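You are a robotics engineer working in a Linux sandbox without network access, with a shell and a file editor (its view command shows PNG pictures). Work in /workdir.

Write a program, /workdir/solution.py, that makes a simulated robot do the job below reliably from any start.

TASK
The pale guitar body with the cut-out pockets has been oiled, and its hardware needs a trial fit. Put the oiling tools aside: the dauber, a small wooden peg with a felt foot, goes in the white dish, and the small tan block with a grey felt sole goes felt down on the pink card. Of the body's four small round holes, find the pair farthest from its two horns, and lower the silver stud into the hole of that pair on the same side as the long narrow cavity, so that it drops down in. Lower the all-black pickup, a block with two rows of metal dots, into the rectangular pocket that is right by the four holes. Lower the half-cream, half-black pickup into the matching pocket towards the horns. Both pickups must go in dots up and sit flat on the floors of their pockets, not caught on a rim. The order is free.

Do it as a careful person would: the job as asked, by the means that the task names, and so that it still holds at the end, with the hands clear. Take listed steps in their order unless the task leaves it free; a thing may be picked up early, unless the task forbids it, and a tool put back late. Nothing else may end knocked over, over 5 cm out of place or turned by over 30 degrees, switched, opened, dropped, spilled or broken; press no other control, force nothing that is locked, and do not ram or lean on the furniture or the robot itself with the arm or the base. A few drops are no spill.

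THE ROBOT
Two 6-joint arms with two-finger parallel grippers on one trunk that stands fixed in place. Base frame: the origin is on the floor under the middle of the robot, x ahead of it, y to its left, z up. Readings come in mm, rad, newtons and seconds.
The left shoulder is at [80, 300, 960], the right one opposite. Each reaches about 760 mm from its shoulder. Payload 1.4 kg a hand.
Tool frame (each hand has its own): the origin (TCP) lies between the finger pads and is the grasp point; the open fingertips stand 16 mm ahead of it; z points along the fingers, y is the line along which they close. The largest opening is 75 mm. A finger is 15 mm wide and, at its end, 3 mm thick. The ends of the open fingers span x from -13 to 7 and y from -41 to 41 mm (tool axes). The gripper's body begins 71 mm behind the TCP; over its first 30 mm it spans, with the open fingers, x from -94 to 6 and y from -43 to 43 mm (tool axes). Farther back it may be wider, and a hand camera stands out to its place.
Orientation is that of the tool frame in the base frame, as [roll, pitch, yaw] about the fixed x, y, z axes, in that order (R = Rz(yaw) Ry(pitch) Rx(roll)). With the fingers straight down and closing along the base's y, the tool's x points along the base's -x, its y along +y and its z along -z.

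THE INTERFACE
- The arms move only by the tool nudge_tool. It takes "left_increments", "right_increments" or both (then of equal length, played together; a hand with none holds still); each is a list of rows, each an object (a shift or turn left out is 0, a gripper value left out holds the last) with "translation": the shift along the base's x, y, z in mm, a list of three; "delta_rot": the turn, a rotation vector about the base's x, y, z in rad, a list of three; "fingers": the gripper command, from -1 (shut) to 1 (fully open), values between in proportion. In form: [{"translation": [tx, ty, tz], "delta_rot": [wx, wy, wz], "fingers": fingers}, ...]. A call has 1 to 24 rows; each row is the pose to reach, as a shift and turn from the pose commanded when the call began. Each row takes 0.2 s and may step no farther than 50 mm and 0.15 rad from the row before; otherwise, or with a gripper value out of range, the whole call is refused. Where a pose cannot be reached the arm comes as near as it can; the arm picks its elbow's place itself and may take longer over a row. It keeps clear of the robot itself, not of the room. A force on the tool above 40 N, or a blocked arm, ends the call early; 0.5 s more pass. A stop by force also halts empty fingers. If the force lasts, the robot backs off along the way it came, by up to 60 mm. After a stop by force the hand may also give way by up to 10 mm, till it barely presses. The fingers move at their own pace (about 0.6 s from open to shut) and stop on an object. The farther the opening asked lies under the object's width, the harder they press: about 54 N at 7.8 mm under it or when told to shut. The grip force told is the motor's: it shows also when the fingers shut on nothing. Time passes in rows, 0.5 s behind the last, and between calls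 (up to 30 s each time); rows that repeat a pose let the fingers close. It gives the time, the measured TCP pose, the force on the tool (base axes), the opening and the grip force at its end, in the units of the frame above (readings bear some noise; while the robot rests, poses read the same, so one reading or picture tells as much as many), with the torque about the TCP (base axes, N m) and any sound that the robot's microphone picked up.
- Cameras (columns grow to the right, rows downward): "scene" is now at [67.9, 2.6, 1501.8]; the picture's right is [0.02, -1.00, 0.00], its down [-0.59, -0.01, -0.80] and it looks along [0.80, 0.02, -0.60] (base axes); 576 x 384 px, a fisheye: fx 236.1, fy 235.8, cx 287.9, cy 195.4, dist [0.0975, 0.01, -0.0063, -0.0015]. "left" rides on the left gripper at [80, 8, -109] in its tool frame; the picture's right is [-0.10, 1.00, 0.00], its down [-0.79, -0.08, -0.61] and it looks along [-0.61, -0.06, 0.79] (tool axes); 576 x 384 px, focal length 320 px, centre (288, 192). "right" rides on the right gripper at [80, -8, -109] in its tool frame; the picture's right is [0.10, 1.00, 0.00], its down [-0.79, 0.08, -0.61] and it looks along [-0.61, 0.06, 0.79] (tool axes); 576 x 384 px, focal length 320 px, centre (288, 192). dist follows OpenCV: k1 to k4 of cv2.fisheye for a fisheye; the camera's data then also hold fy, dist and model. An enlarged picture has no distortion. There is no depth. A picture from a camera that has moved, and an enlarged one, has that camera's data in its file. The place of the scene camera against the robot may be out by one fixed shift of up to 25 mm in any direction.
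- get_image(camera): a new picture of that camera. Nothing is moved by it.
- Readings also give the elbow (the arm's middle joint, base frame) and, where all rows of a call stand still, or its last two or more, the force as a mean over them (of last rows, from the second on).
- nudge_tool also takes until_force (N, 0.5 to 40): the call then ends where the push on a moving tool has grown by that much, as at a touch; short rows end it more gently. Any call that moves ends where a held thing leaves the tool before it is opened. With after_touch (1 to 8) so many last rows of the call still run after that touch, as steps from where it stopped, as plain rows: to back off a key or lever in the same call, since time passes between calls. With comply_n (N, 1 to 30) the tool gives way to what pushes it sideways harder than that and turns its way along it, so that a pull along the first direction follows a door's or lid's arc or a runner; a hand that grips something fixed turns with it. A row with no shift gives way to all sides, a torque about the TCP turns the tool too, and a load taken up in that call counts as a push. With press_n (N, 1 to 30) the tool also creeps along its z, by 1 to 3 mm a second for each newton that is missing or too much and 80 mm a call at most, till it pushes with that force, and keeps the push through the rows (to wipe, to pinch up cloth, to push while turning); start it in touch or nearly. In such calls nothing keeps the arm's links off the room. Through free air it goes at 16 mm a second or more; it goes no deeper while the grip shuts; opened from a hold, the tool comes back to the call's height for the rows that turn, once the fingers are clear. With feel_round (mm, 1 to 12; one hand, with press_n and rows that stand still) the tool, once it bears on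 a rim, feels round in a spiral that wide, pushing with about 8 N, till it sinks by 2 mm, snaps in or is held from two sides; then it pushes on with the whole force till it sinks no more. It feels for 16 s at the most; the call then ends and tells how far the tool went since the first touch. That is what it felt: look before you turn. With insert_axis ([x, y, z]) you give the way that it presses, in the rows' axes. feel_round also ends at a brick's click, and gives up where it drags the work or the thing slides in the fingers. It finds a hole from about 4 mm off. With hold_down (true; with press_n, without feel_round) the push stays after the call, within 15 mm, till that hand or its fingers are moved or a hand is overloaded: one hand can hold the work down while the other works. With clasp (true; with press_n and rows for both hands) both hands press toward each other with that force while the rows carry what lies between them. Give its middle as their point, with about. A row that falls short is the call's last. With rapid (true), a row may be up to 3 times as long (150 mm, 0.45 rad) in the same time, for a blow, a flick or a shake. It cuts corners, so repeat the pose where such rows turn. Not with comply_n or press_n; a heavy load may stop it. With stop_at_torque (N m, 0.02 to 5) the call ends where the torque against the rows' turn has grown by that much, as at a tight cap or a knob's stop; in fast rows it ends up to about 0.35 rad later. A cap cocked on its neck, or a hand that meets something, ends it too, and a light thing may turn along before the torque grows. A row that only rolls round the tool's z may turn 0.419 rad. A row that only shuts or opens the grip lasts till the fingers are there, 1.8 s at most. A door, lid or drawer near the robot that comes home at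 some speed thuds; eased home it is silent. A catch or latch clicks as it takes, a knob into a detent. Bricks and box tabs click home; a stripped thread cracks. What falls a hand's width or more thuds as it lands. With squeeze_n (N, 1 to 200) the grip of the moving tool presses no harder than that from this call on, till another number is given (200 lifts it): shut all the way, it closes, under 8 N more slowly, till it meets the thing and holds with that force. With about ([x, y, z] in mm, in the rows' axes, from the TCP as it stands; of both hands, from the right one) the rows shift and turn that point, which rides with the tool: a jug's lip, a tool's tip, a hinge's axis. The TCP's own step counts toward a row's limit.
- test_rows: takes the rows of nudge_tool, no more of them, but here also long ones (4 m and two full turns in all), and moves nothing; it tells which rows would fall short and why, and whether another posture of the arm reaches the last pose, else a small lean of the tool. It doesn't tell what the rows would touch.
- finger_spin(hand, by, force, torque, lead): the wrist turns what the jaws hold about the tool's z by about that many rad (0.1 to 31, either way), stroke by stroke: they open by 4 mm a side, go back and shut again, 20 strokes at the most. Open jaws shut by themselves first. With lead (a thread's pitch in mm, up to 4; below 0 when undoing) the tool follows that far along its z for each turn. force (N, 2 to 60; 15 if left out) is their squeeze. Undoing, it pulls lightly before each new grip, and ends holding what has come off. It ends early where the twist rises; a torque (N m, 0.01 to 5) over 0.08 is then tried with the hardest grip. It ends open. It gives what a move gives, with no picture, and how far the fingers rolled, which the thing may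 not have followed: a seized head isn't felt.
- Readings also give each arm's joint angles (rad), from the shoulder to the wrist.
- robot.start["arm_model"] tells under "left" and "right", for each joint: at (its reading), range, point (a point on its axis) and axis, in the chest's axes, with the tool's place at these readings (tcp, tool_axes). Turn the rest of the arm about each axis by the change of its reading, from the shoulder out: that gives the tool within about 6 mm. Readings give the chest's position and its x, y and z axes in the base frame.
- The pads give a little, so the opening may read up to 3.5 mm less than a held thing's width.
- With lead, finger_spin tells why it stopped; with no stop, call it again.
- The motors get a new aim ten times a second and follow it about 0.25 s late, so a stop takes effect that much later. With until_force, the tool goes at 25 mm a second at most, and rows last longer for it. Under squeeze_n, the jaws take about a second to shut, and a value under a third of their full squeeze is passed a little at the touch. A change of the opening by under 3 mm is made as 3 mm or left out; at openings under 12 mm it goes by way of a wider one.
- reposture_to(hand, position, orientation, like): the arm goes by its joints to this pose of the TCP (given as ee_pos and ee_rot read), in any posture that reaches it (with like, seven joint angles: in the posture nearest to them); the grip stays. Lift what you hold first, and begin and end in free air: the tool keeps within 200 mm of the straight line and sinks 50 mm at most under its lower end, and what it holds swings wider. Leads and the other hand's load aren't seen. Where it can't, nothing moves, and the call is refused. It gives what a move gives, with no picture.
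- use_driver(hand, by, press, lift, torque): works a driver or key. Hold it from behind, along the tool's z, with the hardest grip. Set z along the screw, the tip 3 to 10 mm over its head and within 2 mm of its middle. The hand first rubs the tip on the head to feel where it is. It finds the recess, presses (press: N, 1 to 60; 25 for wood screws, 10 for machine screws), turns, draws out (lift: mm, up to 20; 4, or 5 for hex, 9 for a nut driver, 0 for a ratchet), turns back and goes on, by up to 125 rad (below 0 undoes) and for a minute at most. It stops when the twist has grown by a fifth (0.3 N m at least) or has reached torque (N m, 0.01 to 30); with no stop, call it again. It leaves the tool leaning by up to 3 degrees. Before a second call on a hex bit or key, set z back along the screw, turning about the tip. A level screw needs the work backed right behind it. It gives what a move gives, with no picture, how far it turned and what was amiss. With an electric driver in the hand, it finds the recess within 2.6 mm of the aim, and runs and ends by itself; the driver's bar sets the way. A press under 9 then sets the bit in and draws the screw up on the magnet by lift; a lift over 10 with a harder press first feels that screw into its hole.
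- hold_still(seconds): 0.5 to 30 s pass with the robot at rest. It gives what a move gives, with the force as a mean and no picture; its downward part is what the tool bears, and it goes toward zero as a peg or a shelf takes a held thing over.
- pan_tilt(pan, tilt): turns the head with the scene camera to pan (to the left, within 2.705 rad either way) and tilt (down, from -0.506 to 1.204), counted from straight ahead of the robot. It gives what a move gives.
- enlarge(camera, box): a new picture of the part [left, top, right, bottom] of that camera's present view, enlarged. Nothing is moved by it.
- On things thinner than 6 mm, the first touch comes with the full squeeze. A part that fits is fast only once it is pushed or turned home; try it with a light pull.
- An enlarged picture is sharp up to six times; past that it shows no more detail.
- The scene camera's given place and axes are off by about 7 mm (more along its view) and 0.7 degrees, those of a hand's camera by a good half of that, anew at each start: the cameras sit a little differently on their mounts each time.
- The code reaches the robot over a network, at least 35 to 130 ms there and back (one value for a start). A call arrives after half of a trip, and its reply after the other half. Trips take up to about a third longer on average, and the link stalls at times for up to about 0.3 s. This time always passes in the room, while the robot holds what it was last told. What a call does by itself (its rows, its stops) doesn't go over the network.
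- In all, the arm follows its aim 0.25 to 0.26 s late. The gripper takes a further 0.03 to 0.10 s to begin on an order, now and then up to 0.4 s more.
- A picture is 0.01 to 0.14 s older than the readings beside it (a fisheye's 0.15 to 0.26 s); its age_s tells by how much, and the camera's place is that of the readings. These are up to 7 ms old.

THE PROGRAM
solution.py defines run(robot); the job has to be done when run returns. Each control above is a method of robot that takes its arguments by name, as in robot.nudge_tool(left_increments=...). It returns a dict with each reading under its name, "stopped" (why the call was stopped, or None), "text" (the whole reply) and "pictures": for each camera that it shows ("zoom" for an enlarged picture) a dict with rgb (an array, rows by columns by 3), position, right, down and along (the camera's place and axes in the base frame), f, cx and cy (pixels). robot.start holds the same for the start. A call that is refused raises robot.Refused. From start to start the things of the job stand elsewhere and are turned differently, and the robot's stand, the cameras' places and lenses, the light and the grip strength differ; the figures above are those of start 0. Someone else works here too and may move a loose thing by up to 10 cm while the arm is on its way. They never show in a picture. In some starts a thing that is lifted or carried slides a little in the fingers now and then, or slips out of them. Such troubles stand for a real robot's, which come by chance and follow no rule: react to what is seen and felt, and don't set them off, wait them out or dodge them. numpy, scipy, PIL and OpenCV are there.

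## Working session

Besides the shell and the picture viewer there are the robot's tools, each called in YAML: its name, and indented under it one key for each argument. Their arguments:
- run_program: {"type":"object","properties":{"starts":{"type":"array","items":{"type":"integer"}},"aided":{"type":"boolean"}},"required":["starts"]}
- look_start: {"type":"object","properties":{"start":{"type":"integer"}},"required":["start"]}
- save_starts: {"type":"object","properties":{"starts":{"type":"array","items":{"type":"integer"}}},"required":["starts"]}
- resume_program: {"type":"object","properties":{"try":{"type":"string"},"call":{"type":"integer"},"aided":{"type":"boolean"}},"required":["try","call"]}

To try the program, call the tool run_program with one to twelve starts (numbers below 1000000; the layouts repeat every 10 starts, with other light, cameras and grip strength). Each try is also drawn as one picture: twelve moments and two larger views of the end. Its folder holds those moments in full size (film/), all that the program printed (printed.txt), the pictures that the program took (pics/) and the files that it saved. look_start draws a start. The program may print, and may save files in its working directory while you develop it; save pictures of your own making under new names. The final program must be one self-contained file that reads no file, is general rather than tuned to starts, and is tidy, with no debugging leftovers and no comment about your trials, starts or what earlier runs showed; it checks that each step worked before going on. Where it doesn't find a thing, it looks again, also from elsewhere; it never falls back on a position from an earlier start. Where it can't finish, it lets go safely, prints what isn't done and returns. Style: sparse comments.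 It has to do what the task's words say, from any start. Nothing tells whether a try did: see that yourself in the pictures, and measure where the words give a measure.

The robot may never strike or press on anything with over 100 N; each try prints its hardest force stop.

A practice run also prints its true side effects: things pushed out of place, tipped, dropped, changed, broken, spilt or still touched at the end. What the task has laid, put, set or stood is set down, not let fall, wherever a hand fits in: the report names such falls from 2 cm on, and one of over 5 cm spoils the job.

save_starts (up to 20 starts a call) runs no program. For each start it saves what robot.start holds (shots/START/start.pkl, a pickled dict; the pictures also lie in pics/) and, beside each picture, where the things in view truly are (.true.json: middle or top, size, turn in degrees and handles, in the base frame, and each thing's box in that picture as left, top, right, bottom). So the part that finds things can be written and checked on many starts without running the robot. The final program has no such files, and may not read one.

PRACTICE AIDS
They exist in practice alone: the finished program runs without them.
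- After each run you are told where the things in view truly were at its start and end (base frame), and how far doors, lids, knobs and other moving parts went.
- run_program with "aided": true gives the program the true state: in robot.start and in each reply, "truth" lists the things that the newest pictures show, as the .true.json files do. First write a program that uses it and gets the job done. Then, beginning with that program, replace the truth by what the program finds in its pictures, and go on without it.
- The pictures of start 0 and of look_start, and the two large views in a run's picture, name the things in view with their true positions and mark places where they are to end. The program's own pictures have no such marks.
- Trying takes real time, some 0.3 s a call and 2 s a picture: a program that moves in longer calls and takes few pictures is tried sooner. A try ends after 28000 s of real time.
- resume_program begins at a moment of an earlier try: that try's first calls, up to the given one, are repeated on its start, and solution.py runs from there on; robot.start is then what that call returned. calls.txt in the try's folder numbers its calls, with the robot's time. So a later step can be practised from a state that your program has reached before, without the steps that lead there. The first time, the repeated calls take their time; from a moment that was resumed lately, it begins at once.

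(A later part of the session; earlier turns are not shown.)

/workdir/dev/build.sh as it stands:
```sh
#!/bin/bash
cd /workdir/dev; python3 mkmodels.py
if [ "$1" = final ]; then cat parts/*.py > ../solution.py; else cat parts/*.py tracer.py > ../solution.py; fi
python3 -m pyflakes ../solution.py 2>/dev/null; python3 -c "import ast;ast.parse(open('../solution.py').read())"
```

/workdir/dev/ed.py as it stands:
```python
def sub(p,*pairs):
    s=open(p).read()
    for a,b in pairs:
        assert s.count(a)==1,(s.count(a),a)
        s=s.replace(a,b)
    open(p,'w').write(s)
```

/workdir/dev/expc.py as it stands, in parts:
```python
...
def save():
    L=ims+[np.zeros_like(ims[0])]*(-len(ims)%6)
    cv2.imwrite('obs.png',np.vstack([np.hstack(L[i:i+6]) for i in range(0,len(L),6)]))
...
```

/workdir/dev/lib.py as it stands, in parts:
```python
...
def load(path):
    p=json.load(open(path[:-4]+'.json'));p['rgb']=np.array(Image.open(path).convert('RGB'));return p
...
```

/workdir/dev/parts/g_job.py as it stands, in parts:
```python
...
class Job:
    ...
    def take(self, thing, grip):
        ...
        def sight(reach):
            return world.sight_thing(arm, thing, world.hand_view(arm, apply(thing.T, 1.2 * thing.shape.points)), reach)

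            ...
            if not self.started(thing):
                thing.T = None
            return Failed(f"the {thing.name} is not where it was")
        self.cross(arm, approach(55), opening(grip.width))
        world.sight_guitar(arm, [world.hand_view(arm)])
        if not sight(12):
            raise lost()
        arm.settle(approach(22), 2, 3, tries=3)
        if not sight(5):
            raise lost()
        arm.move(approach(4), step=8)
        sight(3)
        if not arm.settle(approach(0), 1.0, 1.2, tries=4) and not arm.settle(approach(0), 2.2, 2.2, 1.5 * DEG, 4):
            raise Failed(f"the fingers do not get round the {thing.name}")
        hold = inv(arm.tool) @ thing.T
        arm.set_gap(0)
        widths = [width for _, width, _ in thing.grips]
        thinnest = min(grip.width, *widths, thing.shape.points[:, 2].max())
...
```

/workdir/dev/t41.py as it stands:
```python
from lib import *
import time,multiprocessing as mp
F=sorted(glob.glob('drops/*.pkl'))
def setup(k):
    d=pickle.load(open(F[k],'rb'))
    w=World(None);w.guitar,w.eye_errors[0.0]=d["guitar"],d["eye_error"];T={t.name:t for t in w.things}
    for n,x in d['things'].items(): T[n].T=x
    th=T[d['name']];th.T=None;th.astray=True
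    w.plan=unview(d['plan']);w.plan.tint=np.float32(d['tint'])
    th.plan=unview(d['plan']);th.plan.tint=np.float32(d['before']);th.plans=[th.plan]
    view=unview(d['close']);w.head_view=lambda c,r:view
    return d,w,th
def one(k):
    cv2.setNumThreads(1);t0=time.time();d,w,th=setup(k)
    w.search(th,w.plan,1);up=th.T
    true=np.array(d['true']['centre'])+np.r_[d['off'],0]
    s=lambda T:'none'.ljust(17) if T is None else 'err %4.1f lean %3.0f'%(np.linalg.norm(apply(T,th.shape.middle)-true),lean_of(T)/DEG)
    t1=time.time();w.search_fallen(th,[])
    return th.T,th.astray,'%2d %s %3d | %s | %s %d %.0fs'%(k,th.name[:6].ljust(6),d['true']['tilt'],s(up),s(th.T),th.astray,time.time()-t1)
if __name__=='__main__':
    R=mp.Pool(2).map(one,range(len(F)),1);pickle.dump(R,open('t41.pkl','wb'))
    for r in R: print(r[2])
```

View /workdir/m.png

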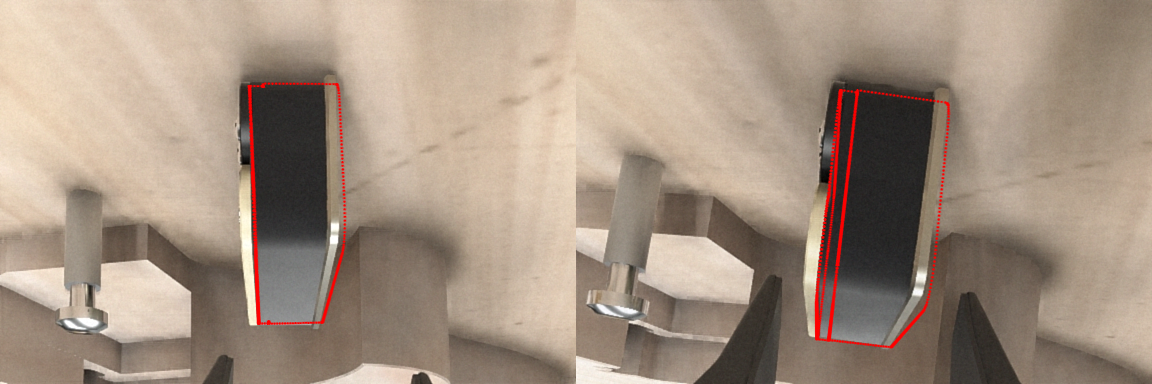

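```bash
cd /workdir/dev; python3 - <<'EOF'
from ed import sub
sub('parts/g_job.py',
('''        if not sight(5):
''','''        if not sight(5) and not thing.astray:  # seen edge-on, a tipped thing may match its model badly
'''))
EOF
./build.sh final; awk 'length>120' ../solution.py; cp ../solution.py final_v4_candidate.py; time timeout 500 python3 t41.py | awk '{print}' | sed 's/  */ /g' | awk -F'|' '{print $1 "|" $3}' | tr '\n' ';'
```

```text
 0 dauber 0 | err 1.5 lean 0 0 7s; 1 felt b 0 | err 1.8 lean 0 0 11s; 2 black 90 | err 6.1 lean 89 1 12s; 3 stud 0 | err 0.6 lean 0 0 4s; 4 dauber 96 | err 3.4 lean 100 1 5s; 5 felt b 90 | err 0.6 lean 90 1 6s; 6 cream 0 | err 1.2 lean 0 0 13s; 7 black 90 | err 22.0 lean 85 1 17s; 8 stud 86 | err 1.0 lean 86 1 2s; 9 dauber 0 | err 1.7 lean 0 0 9s;10 felt b 0 | err 4.2 lean 0 0 11s;11 black 0 | err 2.7 lean 0 0 15s;12 stud 86 | err 8.8 lean 92 1 3s;13 dauber 96 | err 1.1 lean 98 1 4s;14 felt b 180 | err 3.0 lean 179 1 5s;15 cream 0 | err 1.3 lean 0 0 37s;16 stud 0 | err 4.1 lean 21 1 5s;17 dauber 0 | err 1.0 lean 0 0 8s;18 felt b 0 | err 1.5 lean 0 0 13s;19 black 180 | err 3.9 lean 177 1 12s;20 stud 0 | err 1.0 lean 0 0 3s;21 dauber 0 | err 2.1 lean 0 0 9s;22 felt b 0 | err 4.1 lean 0 0 12s;23 cream 0 | err 1.7 lean 0 0 43s;24 black 0 | err 3.4 lean 0 0 19s;25 stud 83 | err 1.2 lean 82 1 2s;26 dauber 60 | err 3.5 lean 69 1 7s;27 cream 0 | err 3.4 lean 0 0 24s;28 black 180 | err 4.6 lean 179 1 11s;29 dauber 0 | err 1.1 lean 0 0 9s;30 felt b 154 | err 2.2 lean 162 1 5s;31 black 90 | err 3.0 lean 91 1 16s;32 stud 48 | err 15.4 lean 106 1 6s;
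real	3m54.472s
user	7m0.718s
sys	0m1.572s
```

run_program:
  starts: [111,112]

```text
start 111: the program ran to its end; ended at 595 s after 486 calls; force stops 0; side effects: none; picture: runs/075_start111/film.png
truly, at the start (base frame, mm): lower tailpiece hole top [522.0, 28.0, 916.0], turned -15.0 degrees; felt oil dauber middle [564.0, -163.0, 943.0], turned -90.0 degrees; felt waxing block middle [530.0, 140.0, 958.0], turned -90.0 degrees; build card middle [460.0, 447.0, 901.0], turned 138.0 degrees; black pickup middle [567.0, 328.0, 910.0], turned -121.0 degrees; bridge pickup pocket top [563.0, -55.0, 924.0], turned -90.0 degrees; cream striped pickup middle [460.0, -270.0, 910.0], turned -90.0 degrees; neck pickup pocket top [564.0, -153.0, 924.0], turned -90.0 degrees; tool drawer middle [600.0, 370.0, 740.0], slid to 0.0 (shut 0.0, open 360.0); hardware drawer middle [600.0, -410.0, 740.0], slid to 0.0 (shut 0.0, open 360.0); guitar body middle [569.0, -56.0, 921.0], turned -90.0 degrees; drilled stud holder middle [705.0, -400.0, 911.0], turned -108.0 degrees; clamp drawer middle [600.0, -20.0, 740.0], slid to 0.0 (shut 0.0, open 360.0)
truly, at the end (base frame, mm): bridge stud middle [522.0, 28.0, 934.0], turned -60.0 degrees; lower tailpiece hole top [522.0, 28.0, 916.0], turned -15.0 degrees; felt oil dauber middle [502.0, -418.0, 936.0], turned -118.0 degrees; white oil dish middle [501.0, -419.0, 918.0], turned 48.0 degrees; felt waxing block middle [460.0, 445.0, 918.0], turned -42.0 degrees; build card middle [460.0, 447.0, 901.0], turned 138.0 degrees; black pickup middle [564.0, -55.0, 934.0], turned -88.0 degrees; bridge pickup pocket top [563.0, -55.0, 924.0], turned -90.0 degrees; cream striped pickup middle [566.0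, -154.0, 934.0], turned -88.0 degrees; neck pickup pocket top [564.0, -153.0, 924.0], turned -90.0 degrees
truly, parts that move: tool drawer slides from 0 (shut) to 360 (open) mm: 0 at the start, 0 to 0 on the way, 0 at the end; hardware drawer slides from 0 (shut) to 360 (open) mm: 0 at the start, 0 to 0 on the way, 0 at the end; clamp drawer slides from 0 (shut) to 360 (open) mm: 0 at the start, 0 to 0 on the way, 0 at the end; maple board middle fret slides from 0 (shut) to 2 (open) mm: 0 at the start, 0 to 0 on the way, 0 at the end; rosewood board middle fret slides from 0 (shut) to 2 (open) mm: 0 at the start, 0 to 0 on the way, 0 at the end; bench scale tare button slides from 0 (shut) to 2 (open) mm: -0 at the start, -0 to -0 on the way, -0 at the end
the left arm was stopped: stopped in row 4 (left hand): the held thing left the tool; the commanded pose is now the measured one
the black pickup slipped out of the fingers
the right arm was stopped: stopped in row 4 (right hand): the held thing left the tool; the commanded pose is now the measured one
the black pickup slipped out of the fingers
Everything is in place.

start 112: the program ran to its end; ended at 403 s after 333 calls; force stops 0; side effects: none; picture: runs/075_start112/film.png
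truly, at the start (base frame, mm): bridge stud middle [550.0, -250.0, 918.0], turned -90.0 degrees; lower tailpiece hole top [522.0, 28.0, 916.0], turned -15.0 degrees; felt oil dauber middle [564.0, -163.0, 943.0], turned -90.0 degrees; felt waxing block middle [530.0, 140.0, 958.0], turned -90.0 degrees; black pickup middle [474.0, 311.0, 910.0], turned -49.0 degrees; bridge pickup pocket top [563.0, -55.0, 924.0], turned -90.0 degrees; cream striped pickup middle [460.0, -270.0, 910.0], turned -90.0 degrees; neck pickup pocket top [564.0, -153.0, 924.0], turned -90.0 degrees; tool drawer middle [600.0, 370.0, 740.0], slid to 0.0 (shut 0.0, open 360.0); hardware drawer middle [600.0, -410.0, 740.0], slid to 0.0 (shut 0.0, open 360.0); guitar body middle [569.0, -56.0, 921.0], turned -90.0 degrees; drilled stud holder middle [705.0, -400.0, 911.0], turned -108.0 degrees; clamp drawer middle [600.0, -20.0, 740.0], slid to 0.0 (shut 0.0, open 360.0)
truly, at the end (base frame, mm): bridge stud middle [522.0, 28.0, 934.0], turned -60.0 degrees; lower tailpiece hole top [522.0, 28.0, 916.0], turned -15.0 degrees; felt oil dauber middle [539.0, -420.0, 936.0], turned -120.0 degrees; white oil dish middle [538.0, -420.0, 918.0], turned -34.0 degrees; felt waxing block middle [543.0, 437.0, 918.0], turned -59.0 degrees; build card middle [542.0, 436.0, 901.0], turned -59.0 degrees; black pickup middle [565.0, -55.0, 934.0], turned -89.0 degrees; bridge pickup pocket top [563.0, -55.0, 924.0], turned -90.0 degrees; cream striped pickup middle [567.0, -154.0, 934.0], turned -89.0 degrees; neck pickup pocket top [564.0, -153.0, 924.0], turned -90.0 degrees; wooden mallet middle [712.0, 505.0, 930.0], turned 88.0 degrees
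truly, parts that move: tool drawer slides from 0 (shut) to 360 (open) mm: 0 at the start, 0 to 0 on the way, 0 at the end; hardware drawer slides from 0 (shut) to 360 (open) mm: 0 at the start, 0 to 0 on the way, 0 at the end; clamp drawer slides from 0 (shut) to 360 (open) mm: 0 at the start, 0 to 0 on the way, 0 at the end; maple board middle fret slides from 0 (shut) to 2 (open) mm: 0 at the start, 0 to 0 on the way, 0 at the end; rosewood board middle fret slides from 0 (shut) to 2 (open) mm: 0 at the start, 0 to 0 on the way, 0 at the end; bench scale tare button slides from 0 (shut) to 2 (open) mm: -0 at the start, -0 to -0 on the way, -0 at the end
Everything is in place.
```

run_program:
  starts: [113,114,115,116,117,118,119,120]

```text
start 113: the program ran to its end; ended at 422 s after 352 calls; force stops 0; side effects: none; picture: runs/076_start113/film.png
truly, at the start (base frame, mm): lower tailpiece hole top [572.0, 78.0, 916.0], turned -15.0 degrees; felt oil dauber middle [614.0, -113.0, 943.0], turned -90.0 degrees; white oil dish middle [636.0, -332.0, 918.0], turned 49.0 degrees; felt waxing block middle [580.0, 190.0, 958.0], turned -90.0 degrees; build card middle [488.0, 367.0, 901.0], turned -72.0 degrees; bridge pickup pocket top [613.0, -5.0, 924.0], turned -90.0 degrees; cream striped pickup middle [510.0, -220.0, 910.0], turned -90.0 degrees; neck pickup pocket top [614.0, -103.0, 924.0], turned -90.0 degrees; hardware drawer middle [650.0, -360.0, 740.0], slid to 0.0 (shut 0.0, open 360.0); tool drawer middle [650.0, 420.0, 740.0], slid to 0.0 (shut 0.0, open 360.0); guitar body middle [619.0, -6.0, 921.0], turned -90.0 degrees; drilled stud holder middle [755.0, -350.0, 911.0], turned -108.0 degrees; clamp drawer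 middle [650.0, 30.0, 740.0], slid to 0.0 (shut 0.0, open 360.0)
truly, at the end (base frame, mm): bridge stud middle [572.0, 78.0, 934.0], turned -64.0 degrees; lower tailpiece hole top [572.0, 78.0, 916.0], turned -15.0 degrees; felt oil dauber middle [637.0, -331.0, 936.0], turned -111.0 degrees; white oil dish middle [636.0, -332.0, 918.0], turned 49.0 degrees; felt waxing block middle [490.0, 367.0, 918.0], turned -72.0 degrees; build card middle [488.0, 367.0, 901.0], turned -72.0 degrees; black pickup middle [614.0, -5.0, 934.0], turned 92.0 degrees; bridge pickup pocket top [613.0, -5.0, 924.0], turned -90.0 degrees; cream striped pickup middle [618.0, -104.0, 934.0], turned -89.0 degrees; neck pickup pocket top [614.0, -103.0, 924.0], turned -90.0 degrees
truly, parts that move: hardware drawer slides from 0 (shut) to 360 (open) mm: 0 at the start, 0 to 0 on the way, 0 at the end; tool drawer slides from 0 (shut) to 360 (open) mm: 0 at the start, 0 to 0 on the way, 0 at the end; clamp drawer slides from 0 (shut) to 360 (open) mm: 0 at the start, 0 to 0 on the way, 0 at the end; maple board middle fret slides from 0 (shut) to 2 (open) mm: 0 at the start, 0 to 0 on the way, 0 at the end; rosewood board middle fret slides from 0 (shut) to 2 (open) mm: 0 at the start, 0 to 0 on the way, 0 at the end; bench scale tare button slides from 0 (shut) to 2 (open) mm: -0 at the start, -0 to -0 on the way, -0 at the end
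the cream and black pickup is not where it was
Everything is in place.

start 114: the program ran to its end; ended at 564 s after 434 calls; force stops 0; side effects: none; picture: runs/076_start114/film.png
truly, at the start (base frame, mm): lower tailpiece hole top [572.0, 78.0, 916.0], turned -15.0 degrees; felt oil dauber middle [614.0, -113.0, 943.0], turned -90.0 degrees; felt waxing block middle [580.0, 190.0, 958.0], turned -90.0 degrees; build card middle [502.0, 415.0, 901.0], turned 172.0 degrees; black pickup middle [593.0, 260.0, 910.0], turned 95.0 degrees; bridge pickup pocket top [613.0, -5.0, 924.0], turned -90.0 degrees; cream striped pickup middle [510.0, -220.0, 910.0], turned -90.0 degrees; neck pickup pocket top [614.0, -103.0, 924.0], turned -90.0 degrees; hardware drawer middle [650.0, -360.0, 740.0], slid to 0.0 (shut 0.0, open 360.0); tool drawer middle [650.0, 420.0, 740.0], slid to 0.0 (shut 0.0, open 360.0); guitar body middle [619.0, -6.0, 921.0], turned -90.0 degrees; drilled stud holder middle [755.0, -350.0, 911.0], turned -108.0 degrees; clamp drawer middle [650.0, 30.0, 740.0], slid to 0.0 (shut 0.0, open 360.0)
truly, at the end (base frame, mm): bridge stud middle [572.0, 78.0, 934.0], turned -66.0 degrees; lower tailpiece hole top [572.0, 78.0, 916.0], turned -15.0 degrees; felt oil dauber middle [602.0, -402.0, 936.0], turned -115.0 degrees; white oil dish middle [599.0, -400.0, 918.0], turned 128.0 degrees; felt waxing block middle [500.0, 414.0, 918.0], turned -8.0 degrees; build card middle [502.0, 415.0, 901.0], turned 172.0 degrees; black pickup middle [615.0, -7.0, 934.0], turned 91.0 degrees; bridge pickup pocket top [613.0, -5.0, 924.0], turned -90.0 degrees; cream striped pickup middle [616.0, -105.0, 934.0], turned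 -88.0 degrees; neck pickup pocket top [614.0, -103.0, 924.0], turned -90.0 degrees
truly, parts that move: hardware drawer slides from 0 (shut) to 360 (open) mm: 0 at the start, 0 to 0 on the way, 0 at the end; tool drawer slides from 0 (shut) to 360 (open) mm: 0 at the start, 0 to 0 on the way, 0 at the end; clamp drawer slides from 0 (shut) to 360 (open) mm: 0 at the start, 0 to 0 on the way, 0 at the end; maple board middle fret slides from 0 (shut) to 2 (open) mm: 0 at the start, 0 to 0 on the way, 0 at the end; bench scale tare button slides from 0 (shut) to 2 (open) mm: -0 at the start, -0 to -0 on the way, -0 at the end; rosewood board middle fret slides from 0 (shut) to 2 (open) mm: 0 at the start, 0 to 0 on the way, 0 at the end
the cream and black pickup is not where it was
the left arm was stopped: stopped in row 4 (left hand): the held thing left the tool; the commanded pose is now the measured one
the black pickup slipped out of the fingers
Everything is in place.

start 115: the program ran to its end; ended at 478 s after 389 calls; force stops 0; side effects: none; picture: runs/076_start115/film.png
truly, at the start (base frame, mm): bridge stud middle [550.0, -250.0, 918.0], turned -90.0 degrees; lower tailpiece hole top [522.0, 28.0, 916.0], turned -15.0 degrees; felt oil dauber middle [564.0, -163.0, 943.0], turned -90.0 degrees; felt waxing block middle [530.0, 140.0, 958.0], turned -90.0 degrees; build card middle [439.0, 428.0, 901.0], turned 177.0 degrees; black pickup middle [468.0, 315.0, 910.0], turned 127.0 degrees; bridge pickup pocket top [563.0, -55.0, 924.0], turned -90.0 degrees; cream striped pickup middle [460.0, -270.0, 910.0], turned -90.0 degrees; neck pickup pocket top [564.0, -153.0, 924.0], turned -90.0 degrees; tool drawer middle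 [600.0, 370.0, 740.0], slid to 0.0 (shut 0.0, open 360.0); hardware drawer middle [600.0, -410.0, 740.0], slid to 0.0 (shut 0.0, open 360.0); guitar body middle [569.0, -56.0, 921.0], turned -90.0 degrees; drilled stud holder middle [705.0, -400.0, 911.0], turned -108.0 degrees; clamp drawer middle [600.0, -20.0, 740.0], slid to 0.0 (shut 0.0, open 360.0)
truly, at the end (base frame, mm): bridge stud middle [522.0, 28.0, 934.0], turned -61.0 degrees; lower tailpiece hole top [522.0, 28.0, 916.0], turned -15.0 degrees; felt oil dauber middle [592.0, -431.0, 936.0], turned -116.0 degrees; white oil dish middle [591.0, -431.0, 918.0], turned -79.0 degrees; felt waxing block middle [441.0, 427.0, 918.0], turned -2.0 degrees; build card middle [439.0, 428.0, 901.0], turned 177.0 degrees; black pickup middle [565.0, -57.0, 934.0], turned 91.0 degrees; bridge pickup pocket top [563.0, -55.0, 924.0], turned -90.0 degrees; cream striped pickup middle [567.0, -154.0, 934.0], turned -89.0 degrees; neck pickup pocket top [564.0, -153.0, 924.0], turned -90.0 degrees
truly, parts that move: tool drawer slides from 0 (shut) to 360 (open) mm: 0 at the start, 0 to 0 on the way, 0 at the end; hardware drawer slides from 0 (shut) to 360 (open) mm: 0 at the start, 0 to 0 on the way, 0 at the end; clamp drawer slides from 0 (shut) to 360 (open) mm: 0 at the start, 0 to 0 on the way, 0 at the end; maple board middle fret slides from 0 (shut) to 2 (open) mm: 0 at the start, 0 to 0 on the way, 0 at the end; bench scale tare button slides from 0 (shut) to 2 (open) mm: -0 at the start, -0 to -0 on the way, -0 at the end
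the left arm was stopped: stopped in row 4 (left hand): the held thing left the tool; the commanded pose is now the measured one
the black pickup slipped out of the fingers
Everything is in place.

start 116: the program ran to its end; ended at 487 s after 408 calls; force stops 0; side effects: none; picture: runs/076_start116/film.png
truly, at the start (base frame, mm): lower tailpiece hole top [572.0, -22.0, 916.0], turned -15.0 degrees; felt oil dauber middle [614.0, -213.0, 943.0], turned -90.0 degrees; felt waxing block middle [580.0, 90.0, 958.0], turned -90.0 degrees; build card middle [633.0, 349.0, 901.0], turned 88.0 degrees; black pickup middle [686.0, 230.0, 910.0], turned -19.0 degrees; bridge pickup pocket top [613.0, -105.0, 924.0], turned -90.0 degrees; neck pickup pocket top [614.0, -203.0, 924.0], turned -90.0 degrees; tool drawer middle [650.0, 320.0, 740.0], slid to 0.0 (shut 0.0, open 360.0); hardware drawer middle [650.0, -460.0, 740.0], slid to 0.0 (shut 0.0, open 360.0); guitar body middle [619.0, -106.0, 921.0], turned -90.0 degrees; clamp drawer middle [650.0, -70.0, 740.0], slid to 0.0 (shut 0.0, open 360.0); wooden mallet middle [762.0, 455.0, 930.0], turned 88.0 degrees
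truly, at the end (base frame, mm): bridge stud middle [572.0, -22.0, 934.0], turned -61.0 degrees; lower tailpiece hole top [572.0, -22.0, 916.0], turned -15.0 degrees; felt oil dauber middle [640.0, -384.0, 936.0], turned -107.0 degrees; white oil dish middle [636.0, -383.0, 918.0], turned -77.0 degrees; felt waxing block middle [633.0, 349.0, 918.0], turned -92.0 degrees; build card middle [633.0, 349.0, 901.0], turned 88.0 degrees; black pickup middle [617.0, -105.0, 934.0], turned -89.0 degrees; bridge pickup pocket top [613.0, -105.0, 924.0], turned -90.0 degrees; cream striped pickup middle [617.0, -203.0, 934.0], turned -89.0 degrees; neck pickup pocket top [614.0, -203.0, 924.0], turned -90.0 degrees
truly, parts that move: tool drawer slides from 0 (shut) to 360 (open) mm: 0 at the start, 0 to 0 on the way, 0 at the end; hardware drawer slides from 0 (shut) to 360 (open) mm: 0 at the start, 0 to 0 on the way, 0 at the end; clamp drawer slides from 0 (shut) to 360 (open) mm: 0 at the start, 0 to 0 on the way, 0 at the end; rosewood board middle fret slides from 0 (shut) to 2 (open) mm: 0 at the start, 0 to 0 on the way, 0 at the end; bench scale tare button slides from 0 (shut) to 2 (open) mm: -0 at the start, -0 to -0 on the way, -0 at the end
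Everything is in place.

start 117: the program ran to its end; ended at 443 s after 345 calls; force stops 0; side effects: none; picture: runs/076_start117/film.png
truly, at the start (base frame, mm): bridge stud middle [550.0, -250.0, 918.0], turned -90.0 degrees; lower tailpiece hole top [522.0, 28.0, 916.0], turned -15.0 degrees; felt oil dauber middle [564.0, -163.0, 943.0], turned -90.0 degrees; white oil dish middle [497.0, -395.0, 918.0], turned -118.0 degrees; felt waxing block middle [530.0, 140.0, 958.0], turned -90.0 degrees; build card middle [482.0, 449.0, 901.0], turned 67.0 degrees; black pickup middle [612.0, 243.0, 910.0], turned 103.0 degrees; bridge pickup pocket top [563.0, -55.0, 924.0], turned -90.0 degrees; cream striped pickup middle [460.0, -270.0, 910.0], turned -90.0 degrees; neck pickup pocket top [564.0, -153.0, 924.0], turned -90.0 degrees; tool drawer middle [600.0, 370.0, 740.0], slid to 0.0 (shut 0.0, open 360.0); hardware drawer middle [600.0, -410.0, 740.0], slid to 0.0 (shut 0.0, open 360.0); guitar body middle [569.0, -56.0, 921.0], turned -90.0 degrees; drilled stud holder middle [705.0, -400.0, 911.0], turned -108.0 degrees; clamp drawer middle [600.0, -20.0, 740.0], slid to 0.0 (shut 0.0, open 360.0)
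truly, at the end (base frame, mm): bridge stud middle [522.0, 28.0, 934.0], turned -60.0 degrees; lower tailpiece hole top [522.0, 28.0, 916.0], turned -15.0 degrees; felt oil dauber middle [500.0, -395.0, 936.0], turned -117.0 degrees; white oil dish middle [497.0, -395.0, 918.0], turned -118.0 degrees; felt waxing block middle [481.0, 449.0, 918.0], turned -113.0 degrees; build card middle [482.0, 449.0, 901.0], turned 67.0 degrees; black pickup middle [566.0, -55.0, 934.0], turned 91.0 degrees; bridge pickup pocket top [563.0, -55.0, 924.0], turned -90.0 degrees; cream striped pickup middle [568.0, -155.0, 934.0], turned -88.0 degrees; neck pickup pocket top [564.0, -153.0, 924.0], turned -90.0 degrees
truly, parts that move: tool drawer slides from 0 (shut) to 360 (open) mm: 0 at the start, 0 to 0 on the way, 0 at the end; hardware drawer slides from 0 (shut) to 360 (open) mm: 0 at the start, 0 to 0 on the way, 0 at the end; clamp drawer slides from 0 (shut) to 360 (open) mm: 0 at the start, 0 to 0 on the way, 0 at the end; maple board middle fret slides from 0 (shut) to 2 (open) mm: 0 at the start, 0 to 0 on the way, 0 at the end; bench scale tare button slides from 0 (shut) to 2 (open) mm: -0 at the start, -0 to -0 on the way, -0 at the end
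Everything is in place.

start 118: the program ran to its end; ended at 825 s after 577 calls; force stops 0; side effects: none; picture: runs/076_start118/film.png
truly, at the start (base frame, mm): lower tailpiece hole top [522.0, 78.0, 916.0], turned -15.0 degrees; felt oil dauber middle [564.0, -113.0, 943.0], turned -90.0 degrees; white oil dish middle [584.0, -450.0, 918.0], turned 3.0 degrees; felt waxing block middle [530.0, 190.0, 958.0], turned -90.0 degrees; build card middle [447.0, 302.0, 901.0], turned 76.0 degrees; black pickup middle [559.0, 351.0, 910.0], turned 31.0 degrees; bridge pickup pocket top [563.0, -5.0, 924.0], turned -90.0 degrees; cream striped pickup middle [460.0, -220.0, 910.0], turned -90.0 degrees; neck pickup pocket top [564.0, -103.0, 924.0], turned -90.0 degrees; hardware drawer middle [600.0, -360.0, 740.0], slid to 0.0 (shut 0.0, open 360.0); tool drawer middle [600.0, 420.0, 740.0], slid to 0.0 (shut 0.0, open 360.0); guitar body middle [569.0, -6.0, 921.0], turned -90.0 degrees; drilled stud holder middle [705.0, -350.0, 911.0], turned -108.0 degrees; clamp drawer middle [600.0, 30.0, 740.0], slid to 0.0 (shut 0.0, open 360.0)
truly, at the end (base frame, mm): bridge stud middle [522.0, 78.0, 934.0], turned -63.0 degrees; lower tailpiece hole top [522.0, 78.0, 916.0], turned -15.0 degrees; felt oil dauber middle [586.0, -449.0, 936.0], turned -120.0 degrees; white oil dish middle [584.0, -450.0, 918.0], turned 3.0 degrees; felt waxing block middle [447.0, 301.0, 918.0], turned -105.0 degrees; build card middle [447.0, 302.0, 901.0], turned 76.0 degrees; black pickup middle [566.0, -5.0, 934.0], turned -90.0 degrees; bridge pickup pocket top [563.0, -5.0, 924.0], turned -90.0 degrees; cream striped pickup middle [568.0, -105.0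, 934.0], turned -89.0 degrees; neck pickup pocket top [564.0, -103.0, 924.0], turned -90.0 degrees; wooden mallet middle [712.0, 555.0, 930.0], turned 88.0 degrees
truly, parts that move: hardware drawer slides from 0 (shut) to 360 (open) mm: 0 at the start, 0 to 0 on the way, 0 at the end; tool drawer slides from 0 (shut) to 360 (open) mm: 0 at the start, 0 to 0 on the way, 0 at the end; clamp drawer slides from 0 (shut) to 360 (open) mm: 0 at the start, 0 to 0 on the way, 0 at the end; maple board middle fret slides from 0 (shut) to 2 (open) mm: 0 at the start, 0 to 0 on the way, 0 at the end; rosewood board middle fret slides from 0 (shut) to 2 (open) mm: 0 at the start, 0 to 0 on the way, 0 at the end; bench scale tare button slides from 0 (shut) to 2 (open) mm: -0 at the start, -0 to -0 on the way, -0 at the end
the left arm was stopped: stopped in row 4 (left hand): the held thing left the tool; the commanded pose is now the measured one
the black pickup slipped out of the fingers
the left arm was stopped: stopped in row 13 (left hand): the held thing left the tool; the commanded pose is now the measured one
the black pickup slipped out of the fingers
the left arm was stopped: stopped in row 4 (left hand): the held thing left the tool; the commanded pose is now the measured one
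the black pickup slipped out of the fingers
the right arm was stopped: stopped in row 4 (right hand): the held thing left the tool; the commanded pose is now the measured one
the black pickup slipped out of the fingers
Everything is in place.

start 119: the program ran to its end; ended at 490 s after 400 calls; force stops 0; side effects: none; picture: runs/076_start119/film.png
truly, at the start (base frame, mm): lower tailpiece hole top [522.0, 28.0, 916.0], turned -15.0 degrees; felt oil dauber middle [564.0, -163.0, 943.0], turned -90.0 degrees; white oil dish middle [547.0, -370.0, 918.0], turned -52.0 degrees; felt waxing block middle [530.0, 140.0, 958.0], turned -90.0 degrees; build card middle [447.0, 485.0, 901.0], turned -134.0 degrees; black pickup middle [469.0, 287.0, 910.0], turned -159.0 degrees; bridge pickup pocket top [563.0, -55.0, 924.0], turned -90.0 degrees; cream striped pickup middle [460.0, -270.0, 910.0], turned -90.0 degrees; neck pickup pocket top [564.0, -153.0, 924.0], turned -90.0 degrees; tool drawer middle [600.0, 370.0, 740.0], slid to 0.0 (shut 0.0, open 360.0); hardware drawer middle [600.0, -410.0, 740.0], slid to 0.0 (shut 0.0, open 360.0); guitar body middle [569.0, -56.0, 921.0], turned -90.0 degrees; drilled stud holder middle [705.0, -400.0, 911.0], turned -108.0 degrees; clamp drawer middle [600.0, -20.0, 740.0], slid to 0.0 (shut 0.0, open 360.0)
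truly, at the end (base frame, mm): bridge stud middle [522.0, 28.0, 934.0], turned -61.0 degrees; lower tailpiece hole top [522.0, 28.0, 916.0], turned -15.0 degrees; felt oil dauber middle [549.0, -371.0, 936.0], turned -113.0 degrees; white oil dish middle [547.0, -370.0, 918.0], turned -52.0 degrees; felt waxing block middle [447.0, 484.0, 918.0], turned -134.0 degrees; build card middle [447.0, 485.0, 901.0], turned -134.0 degrees; black pickup middle [565.0, -56.0, 934.0], turned -89.0 degrees; bridge pickup pocket top [563.0, -55.0, 924.0], turned -90.0 degrees; cream striped pickup middle [567.0, -154.0, 934.0], turned -89.0 degrees; neck pickup pocket top [564.0, -153.0, 924.0], turned -90.0 degrees
truly, parts that move: tool drawer slides from 0 (shut) to 360 (open) mm: 0 at the start, 0 to 0 on the way, 0 at the end; hardware drawer slides from 0 (shut) to 360 (open) mm: 0 at the start, 0 to 0 on the way, 0 at the end; clamp drawer slides from 0 (shut) to 360 (open) mm: 0 at the start, 0 to 0 on the way, 0 at the end; maple board middle fret slides from 0 (shut) to 2 (open) mm: 0 at the start, 0 to 0 on the way, 0 at the end; rosewood board middle fret slides from 0 (shut) to 2 (open) mm: 0 at the start, 0 to 0 on the way, 0 at the end; bench scale tare button slides from 0 (shut) to 2 (open) mm: -0 at the start, -0 to -0 on the way, -0 at the end
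the right arm was stopped: stopped in row 7 (right hand): the held thing left the tool; the commanded pose is now the measured one
the black pickup slipped out of the fingers
Everything is in place.

start 120: the program ran to its end; ended at 476 s after 374 calls; force stops 0; side effects: none; picture: runs/076_start120/film.png
truly, at the start (base frame, mm): bridge stud middle [600.0, -250.0, 918.0], turned -90.0 degrees; lower tailpiece hole top [572.0, 28.0, 916.0], turned -15.0 degrees; felt oil dauber middle [614.0, -163.0, 943.0], turned -90.0 degrees; white oil dish middle [670.0, -356.0, 918.0], turned 178.0 degrees; felt waxing block middle [580.0, 140.0, 958.0], turned -90.0 degrees; build card middle [491.0, 444.0, 901.0], turned -108.0 degrees; black pickup middle [562.0, 267.0, 910.0], turned 22.0 degrees; bridge pickup pocket top [613.0, -55.0, 924.0], turned -90.0 degrees; cream striped pickup middle [510.0, -270.0, 910.0], turned -90.0 degrees; neck pickup pocket top [614.0, -153.0, 924.0], turned -90.0 degrees; tool drawer middle [650.0, 370.0, 740.0], slid to 0.0 (shut 0.0, open 360.0); hardware drawer middle [650.0, -410.0, 740.0], slid to 0.0 (shut 0.0, open 360.0); drilled stud holder middle [755.0, -400.0, 911.0], turned -108.0 degrees; guitar body middle [619.0, -56.0, 921.0], turned -90.0 degrees; clamp drawer middle [650.0, -20.0, 740.0], slid to 0.0 (shut 0.0, open 360.0)
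truly, at the end (base frame, mm): bridge stud middle [572.0, 28.0, 934.0], turned -61.0 degrees; lower tailpiece hole top [572.0, 28.0, 916.0], turned -15.0 degrees; felt oil dauber middle [672.0, -356.0, 936.0], turned -109.0 degrees; white oil dish middle [670.0, -356.0, 918.0], turned 178.0 degrees; felt waxing block middle [492.0, 443.0, 918.0], turned -108.0 degrees; build card middle [491.0, 444.0, 901.0], turned -108.0 degrees; black pickup middle [616.0, -56.0, 934.0], turned 91.0 degrees; bridge pickup pocket top [613.0, -55.0, 924.0], turned -90.0 degrees; cream striped pickup middle [617.0, -156.0, 934.0], turned -90.0 degrees; neck pickup pocket top [614.0, -153.0, 924.0], turned -90.0 degrees
truly, parts that move: tool drawer slides from 0 (shut) to 360 (open) mm: 0 at the start, 0 to 0 on the way, 0 at the end; hardware drawer slides from 0 (shut) to 360 (open) mm: 0 at the start, 0 to 0 on the way, 0 at the end; clamp drawer slides from 0 (shut) to 360 (open) mm: 0 at the start, 0 to 0 on the way, 0 at the end; maple board middle fret slides from 0 (shut) to 2 (open) mm: 0 at the start, 0 to 0 on the way, 0 at the end; rosewood board middle fret slides from 0 (shut) to 2 (open) mm: 0 at the start, 0 to 0 on the way, 0 at the end; bench scale tare button slides from 0 (shut) to 2 (open) mm: -0 at the start, -0 to -0 on the way, -0 at the end
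Everything is in place.
```

View /workdir/runs/076_start118/film.png

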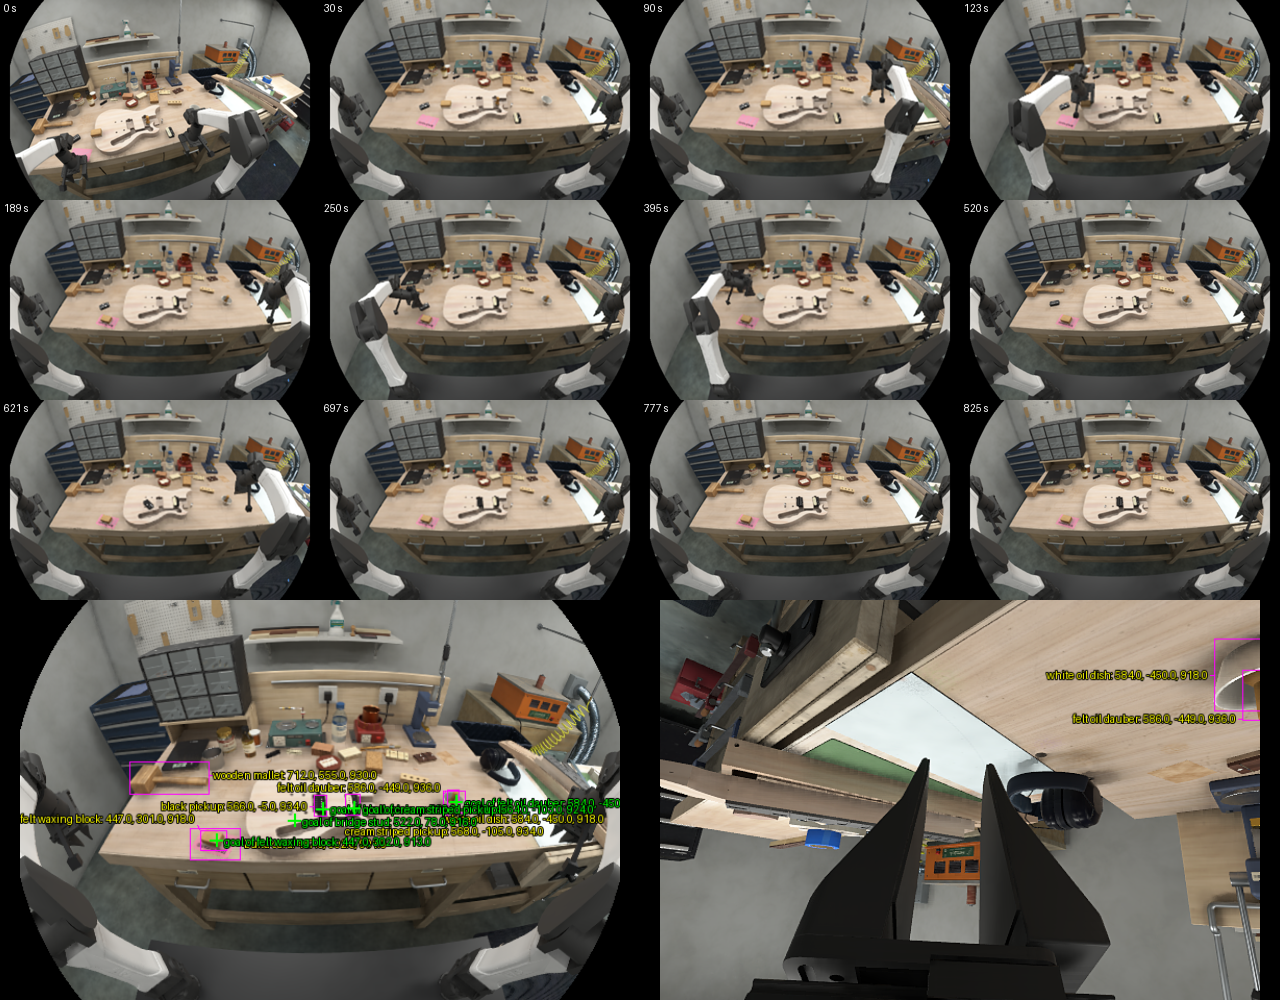

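```bash
cd /workdir/dev; cat > ends.py <<'EOF'
import sys,glob,json,numpy as np
from PIL import Image,ImageDraw
rows=[]
for run in sorted(sum((glob.glob('/workdir/runs/%s*'%p) for p in sys.argv[1:]),[])):
    Z=sorted(glob.glob(run+'/pics/*_zoom.json'));F=[json.load(open(f)) for f in Z]
    k=max(k for k in range(len(Z)-3) if all(F[k+i]['position'][2]>1400 and F[k+i]['f']<900 for i in range(4)))
    ims=[Image.open(f[:-5]+'.png').convert('RGB') for f in Z[k+4:k+9]]
    ims=[i.crop((i.width//2-i.height//3,i.height//6,i.width//2+i.height//3,i.height*5//6)).resize((150,150),Image.LANCZOS) for i in ims]
    row=Image.new('RGB',(750,150))
    for j,i in enumerate(ims): row.paste(i,(150*j,0))
    ImageDraw.Draw(row).text((2,2),run[-3:],fill=(255,0,0));rows.append(row)
h=(len(rows)+1)//2
m=Image.new('RGB',(1510,150*h))
for j,r in enumerate(rows): m.paste(r,(760*(j//h),150*(j%h)))
m.save('/workdir/m.png')
EOF
python3 ends.py 075 076
```

```text
(no output)
```

View /workdir/m.png

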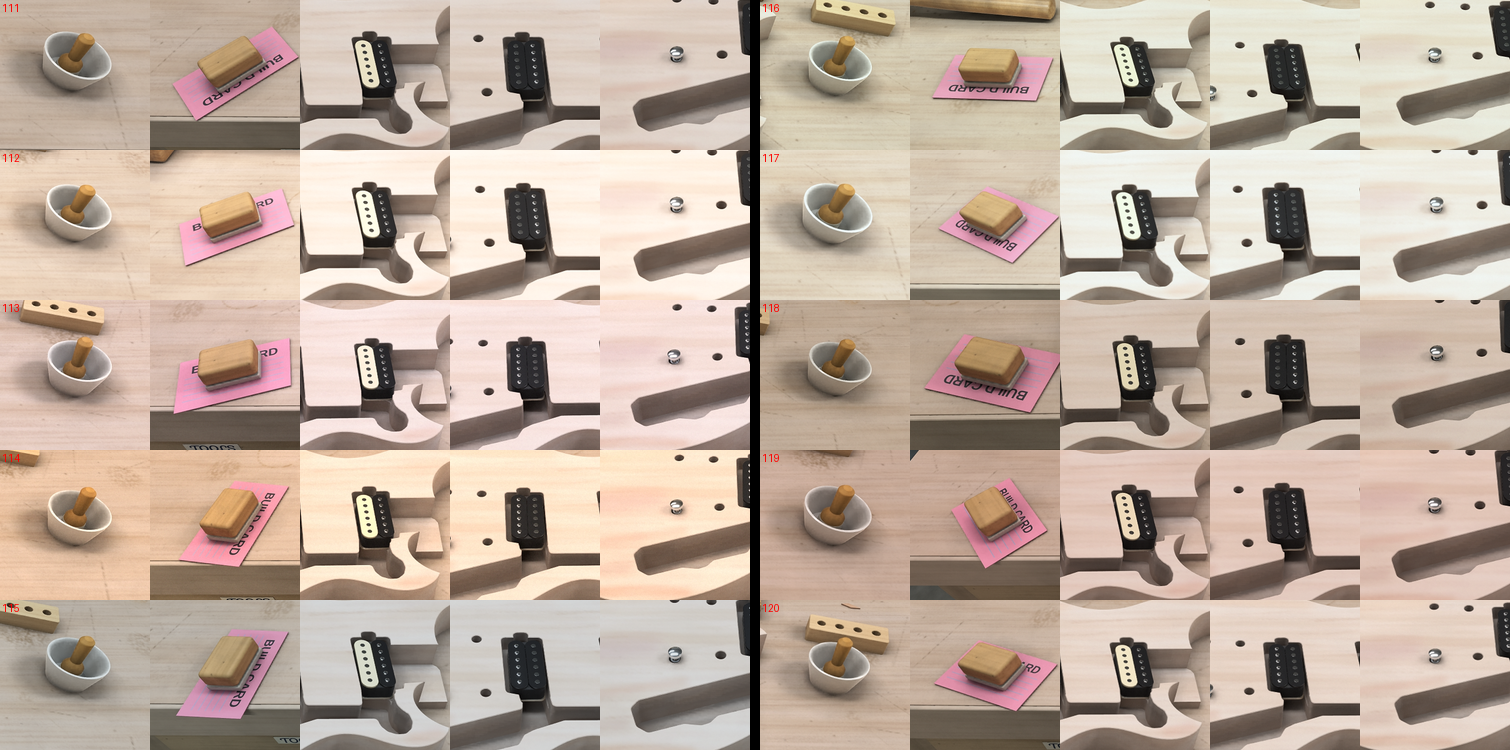

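```bash
cd /workdir && cmp solution.py dev/final_v4_candidate.py && echo same && wc solution.py && awk 'length>120' solution.py | wc -l && python -m pyflakes solution.py 2>&1 | head; grep -n "#" solution.py | head -80; grep -n "open(\|pickle\|imwrite\|truth\|np.load\|\.save(" solution.py
```

```text
same
 1739 11272 92426 solution.py
0
python3.13: No module named pyflakes
19:# ---------------------------------------------------------------- geometry (mm, rad, 4 x 4 poses)
128:# ---------------------------------------------------------------- pictures and edge fitting
244:NEAR = [8, 8, 6, 4, 4, 3, 2]  # reaches of the edge search in pixels, round by round
277:            # Neighbouring points share their errors, so many of them count no more than a few dozen.
347:# ---------------------------------------------------------------- the things of the job, each in its own frame
349:BENCH, TOP, FLOOR = 900.0, 942.0, 924.0  # heights of the bench, the guitar's top and its pickup pockets' floors
353:# Edge of the guitar's top face in tenths of a millimetre; the horns point along -y, the long cavity lies at -x.
383:# Seen edges of one finger in the tool's frame, with y counted outward from its pad.
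413:# Tints against the bench's colour (logarithms of green, red over green, blue over green) and their spreads.
497:# ---------------------------------------------------------------- the arms
499:PAD = np.array([-1.5, 0, 7.0])  # the middle of the pads' ends, where things are taken
526:    # Errors: the base's twist, joints two to five, droop with reach, the tool's twist, and a twist that holds nearby.
529:    BANDS = np.array([5, 10, 7, 6, 5, 4.5]) / 1000  # how far each joint trails its aim through friction and play
530:    PLAY = 0.0025  # the first joint's share of that which its reading does not show
531:    STIFFNESS = np.array([80, 80, 80, 10, 10, 10]) * 1000.0  # of the joints' drives, N mm per rad
532:    FLEX = 0.45  # mm per N by which the readings sink under a push while the tool stands still
705:            if self.state["stopped"]:  # a stop takes the push off by itself
758:# ---------------------------------------------------------------- what stands where
763:    CORNER, CELLS = np.array([320.0, -740.0]), (300, 740)  # the mapped area, 2 mm to the cell
824:    # ---- head camera
905:            if thing.T is not None and thing.T[2, 3] > BENCH + 8:  # it rides on the guitar
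1018:            for leans, count in (((0, 90, 180), 16), ((22, 45, 68, 112, 135, 158), 30)):  # flat, or else propped up
1055:                sunk = known and seat and np.linalg.norm((known[0] - seat[0])[:3, 3]) < 8  # its outline lies in shadow
1072:    # ---- hand cameras
1104:        if found.share < 0.7:  # the wrist may have settled otherwise than it reads
1139:        model = self.model(thing, arm.tool @ arm.hold, 0 if grazing else np.inf)  # a far edge then blurs into the near
1198:# ---------------------------------------------------------------- choosing grips
1203:LOOKOUTS = (-130, 520, 45), (-260, 380, 0), (-230, 230, 0), (-200, 140, 30)  # from the guitar: x, y, degrees inward
1260:    near = bare & (np.linalg.norm(world.grid - arm.shoulder, axis=2) < 445)  # only there can the hand tilt backward
1287:            headfirst = outward[2] if thing.period else abs(outward[2])  # blocks rise best foot outward, pegs sideways
1303:# ---------------------------------------------------------------- the job
1337:        if thing.period:  # broad enough to bridge the holes
1355:        T = pose([*points.mean(0)[:2], base], bearing(thing.T[:, 0]) * UP)  # as if it stood upright
1359:        yield 2 * cheapest(picks).cost + 4, cheapest(picks), np.zeros(3)  # the pinch alone turns it square to the hand
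1360:        front = apply(world.guitar, GUITAR_EDGES[0])[:, 0].min()  # the bench is sure to reach that far
1378:        if self.started(thing):  # held by its head's rim, it goes all the way with the fingers clear of the wood
1453:        if not sight(5) and not thing.astray:  # seen edge-on, a tipped thing may match its model badly
1463:        least = grip.width if grip.width in widths else thinnest  # pinched askew, it may turn square
1511:        for offset in (0, -1.3, 1.3, 0, -2.6, 2.6):  # sight is least sure along its own line
1542:            for force in (11, 12, 13, 14):  # in doubt, push on: pulling it out of the hole swings it in the fingers
1580:            if stalls and height() < (3 if stalls == 1 else 14):  # it may have slid down in the fingers unseen
1624:            if arm.gap < wide - 4:  # hemmed in, the fingers would drag what they press against
1723:            self.order.sort(key=lambda one: one is not thing)  # if it falls, it may lie in the way of the others
1726:            except Failed as why:  # there may be a way once the others are gone
```

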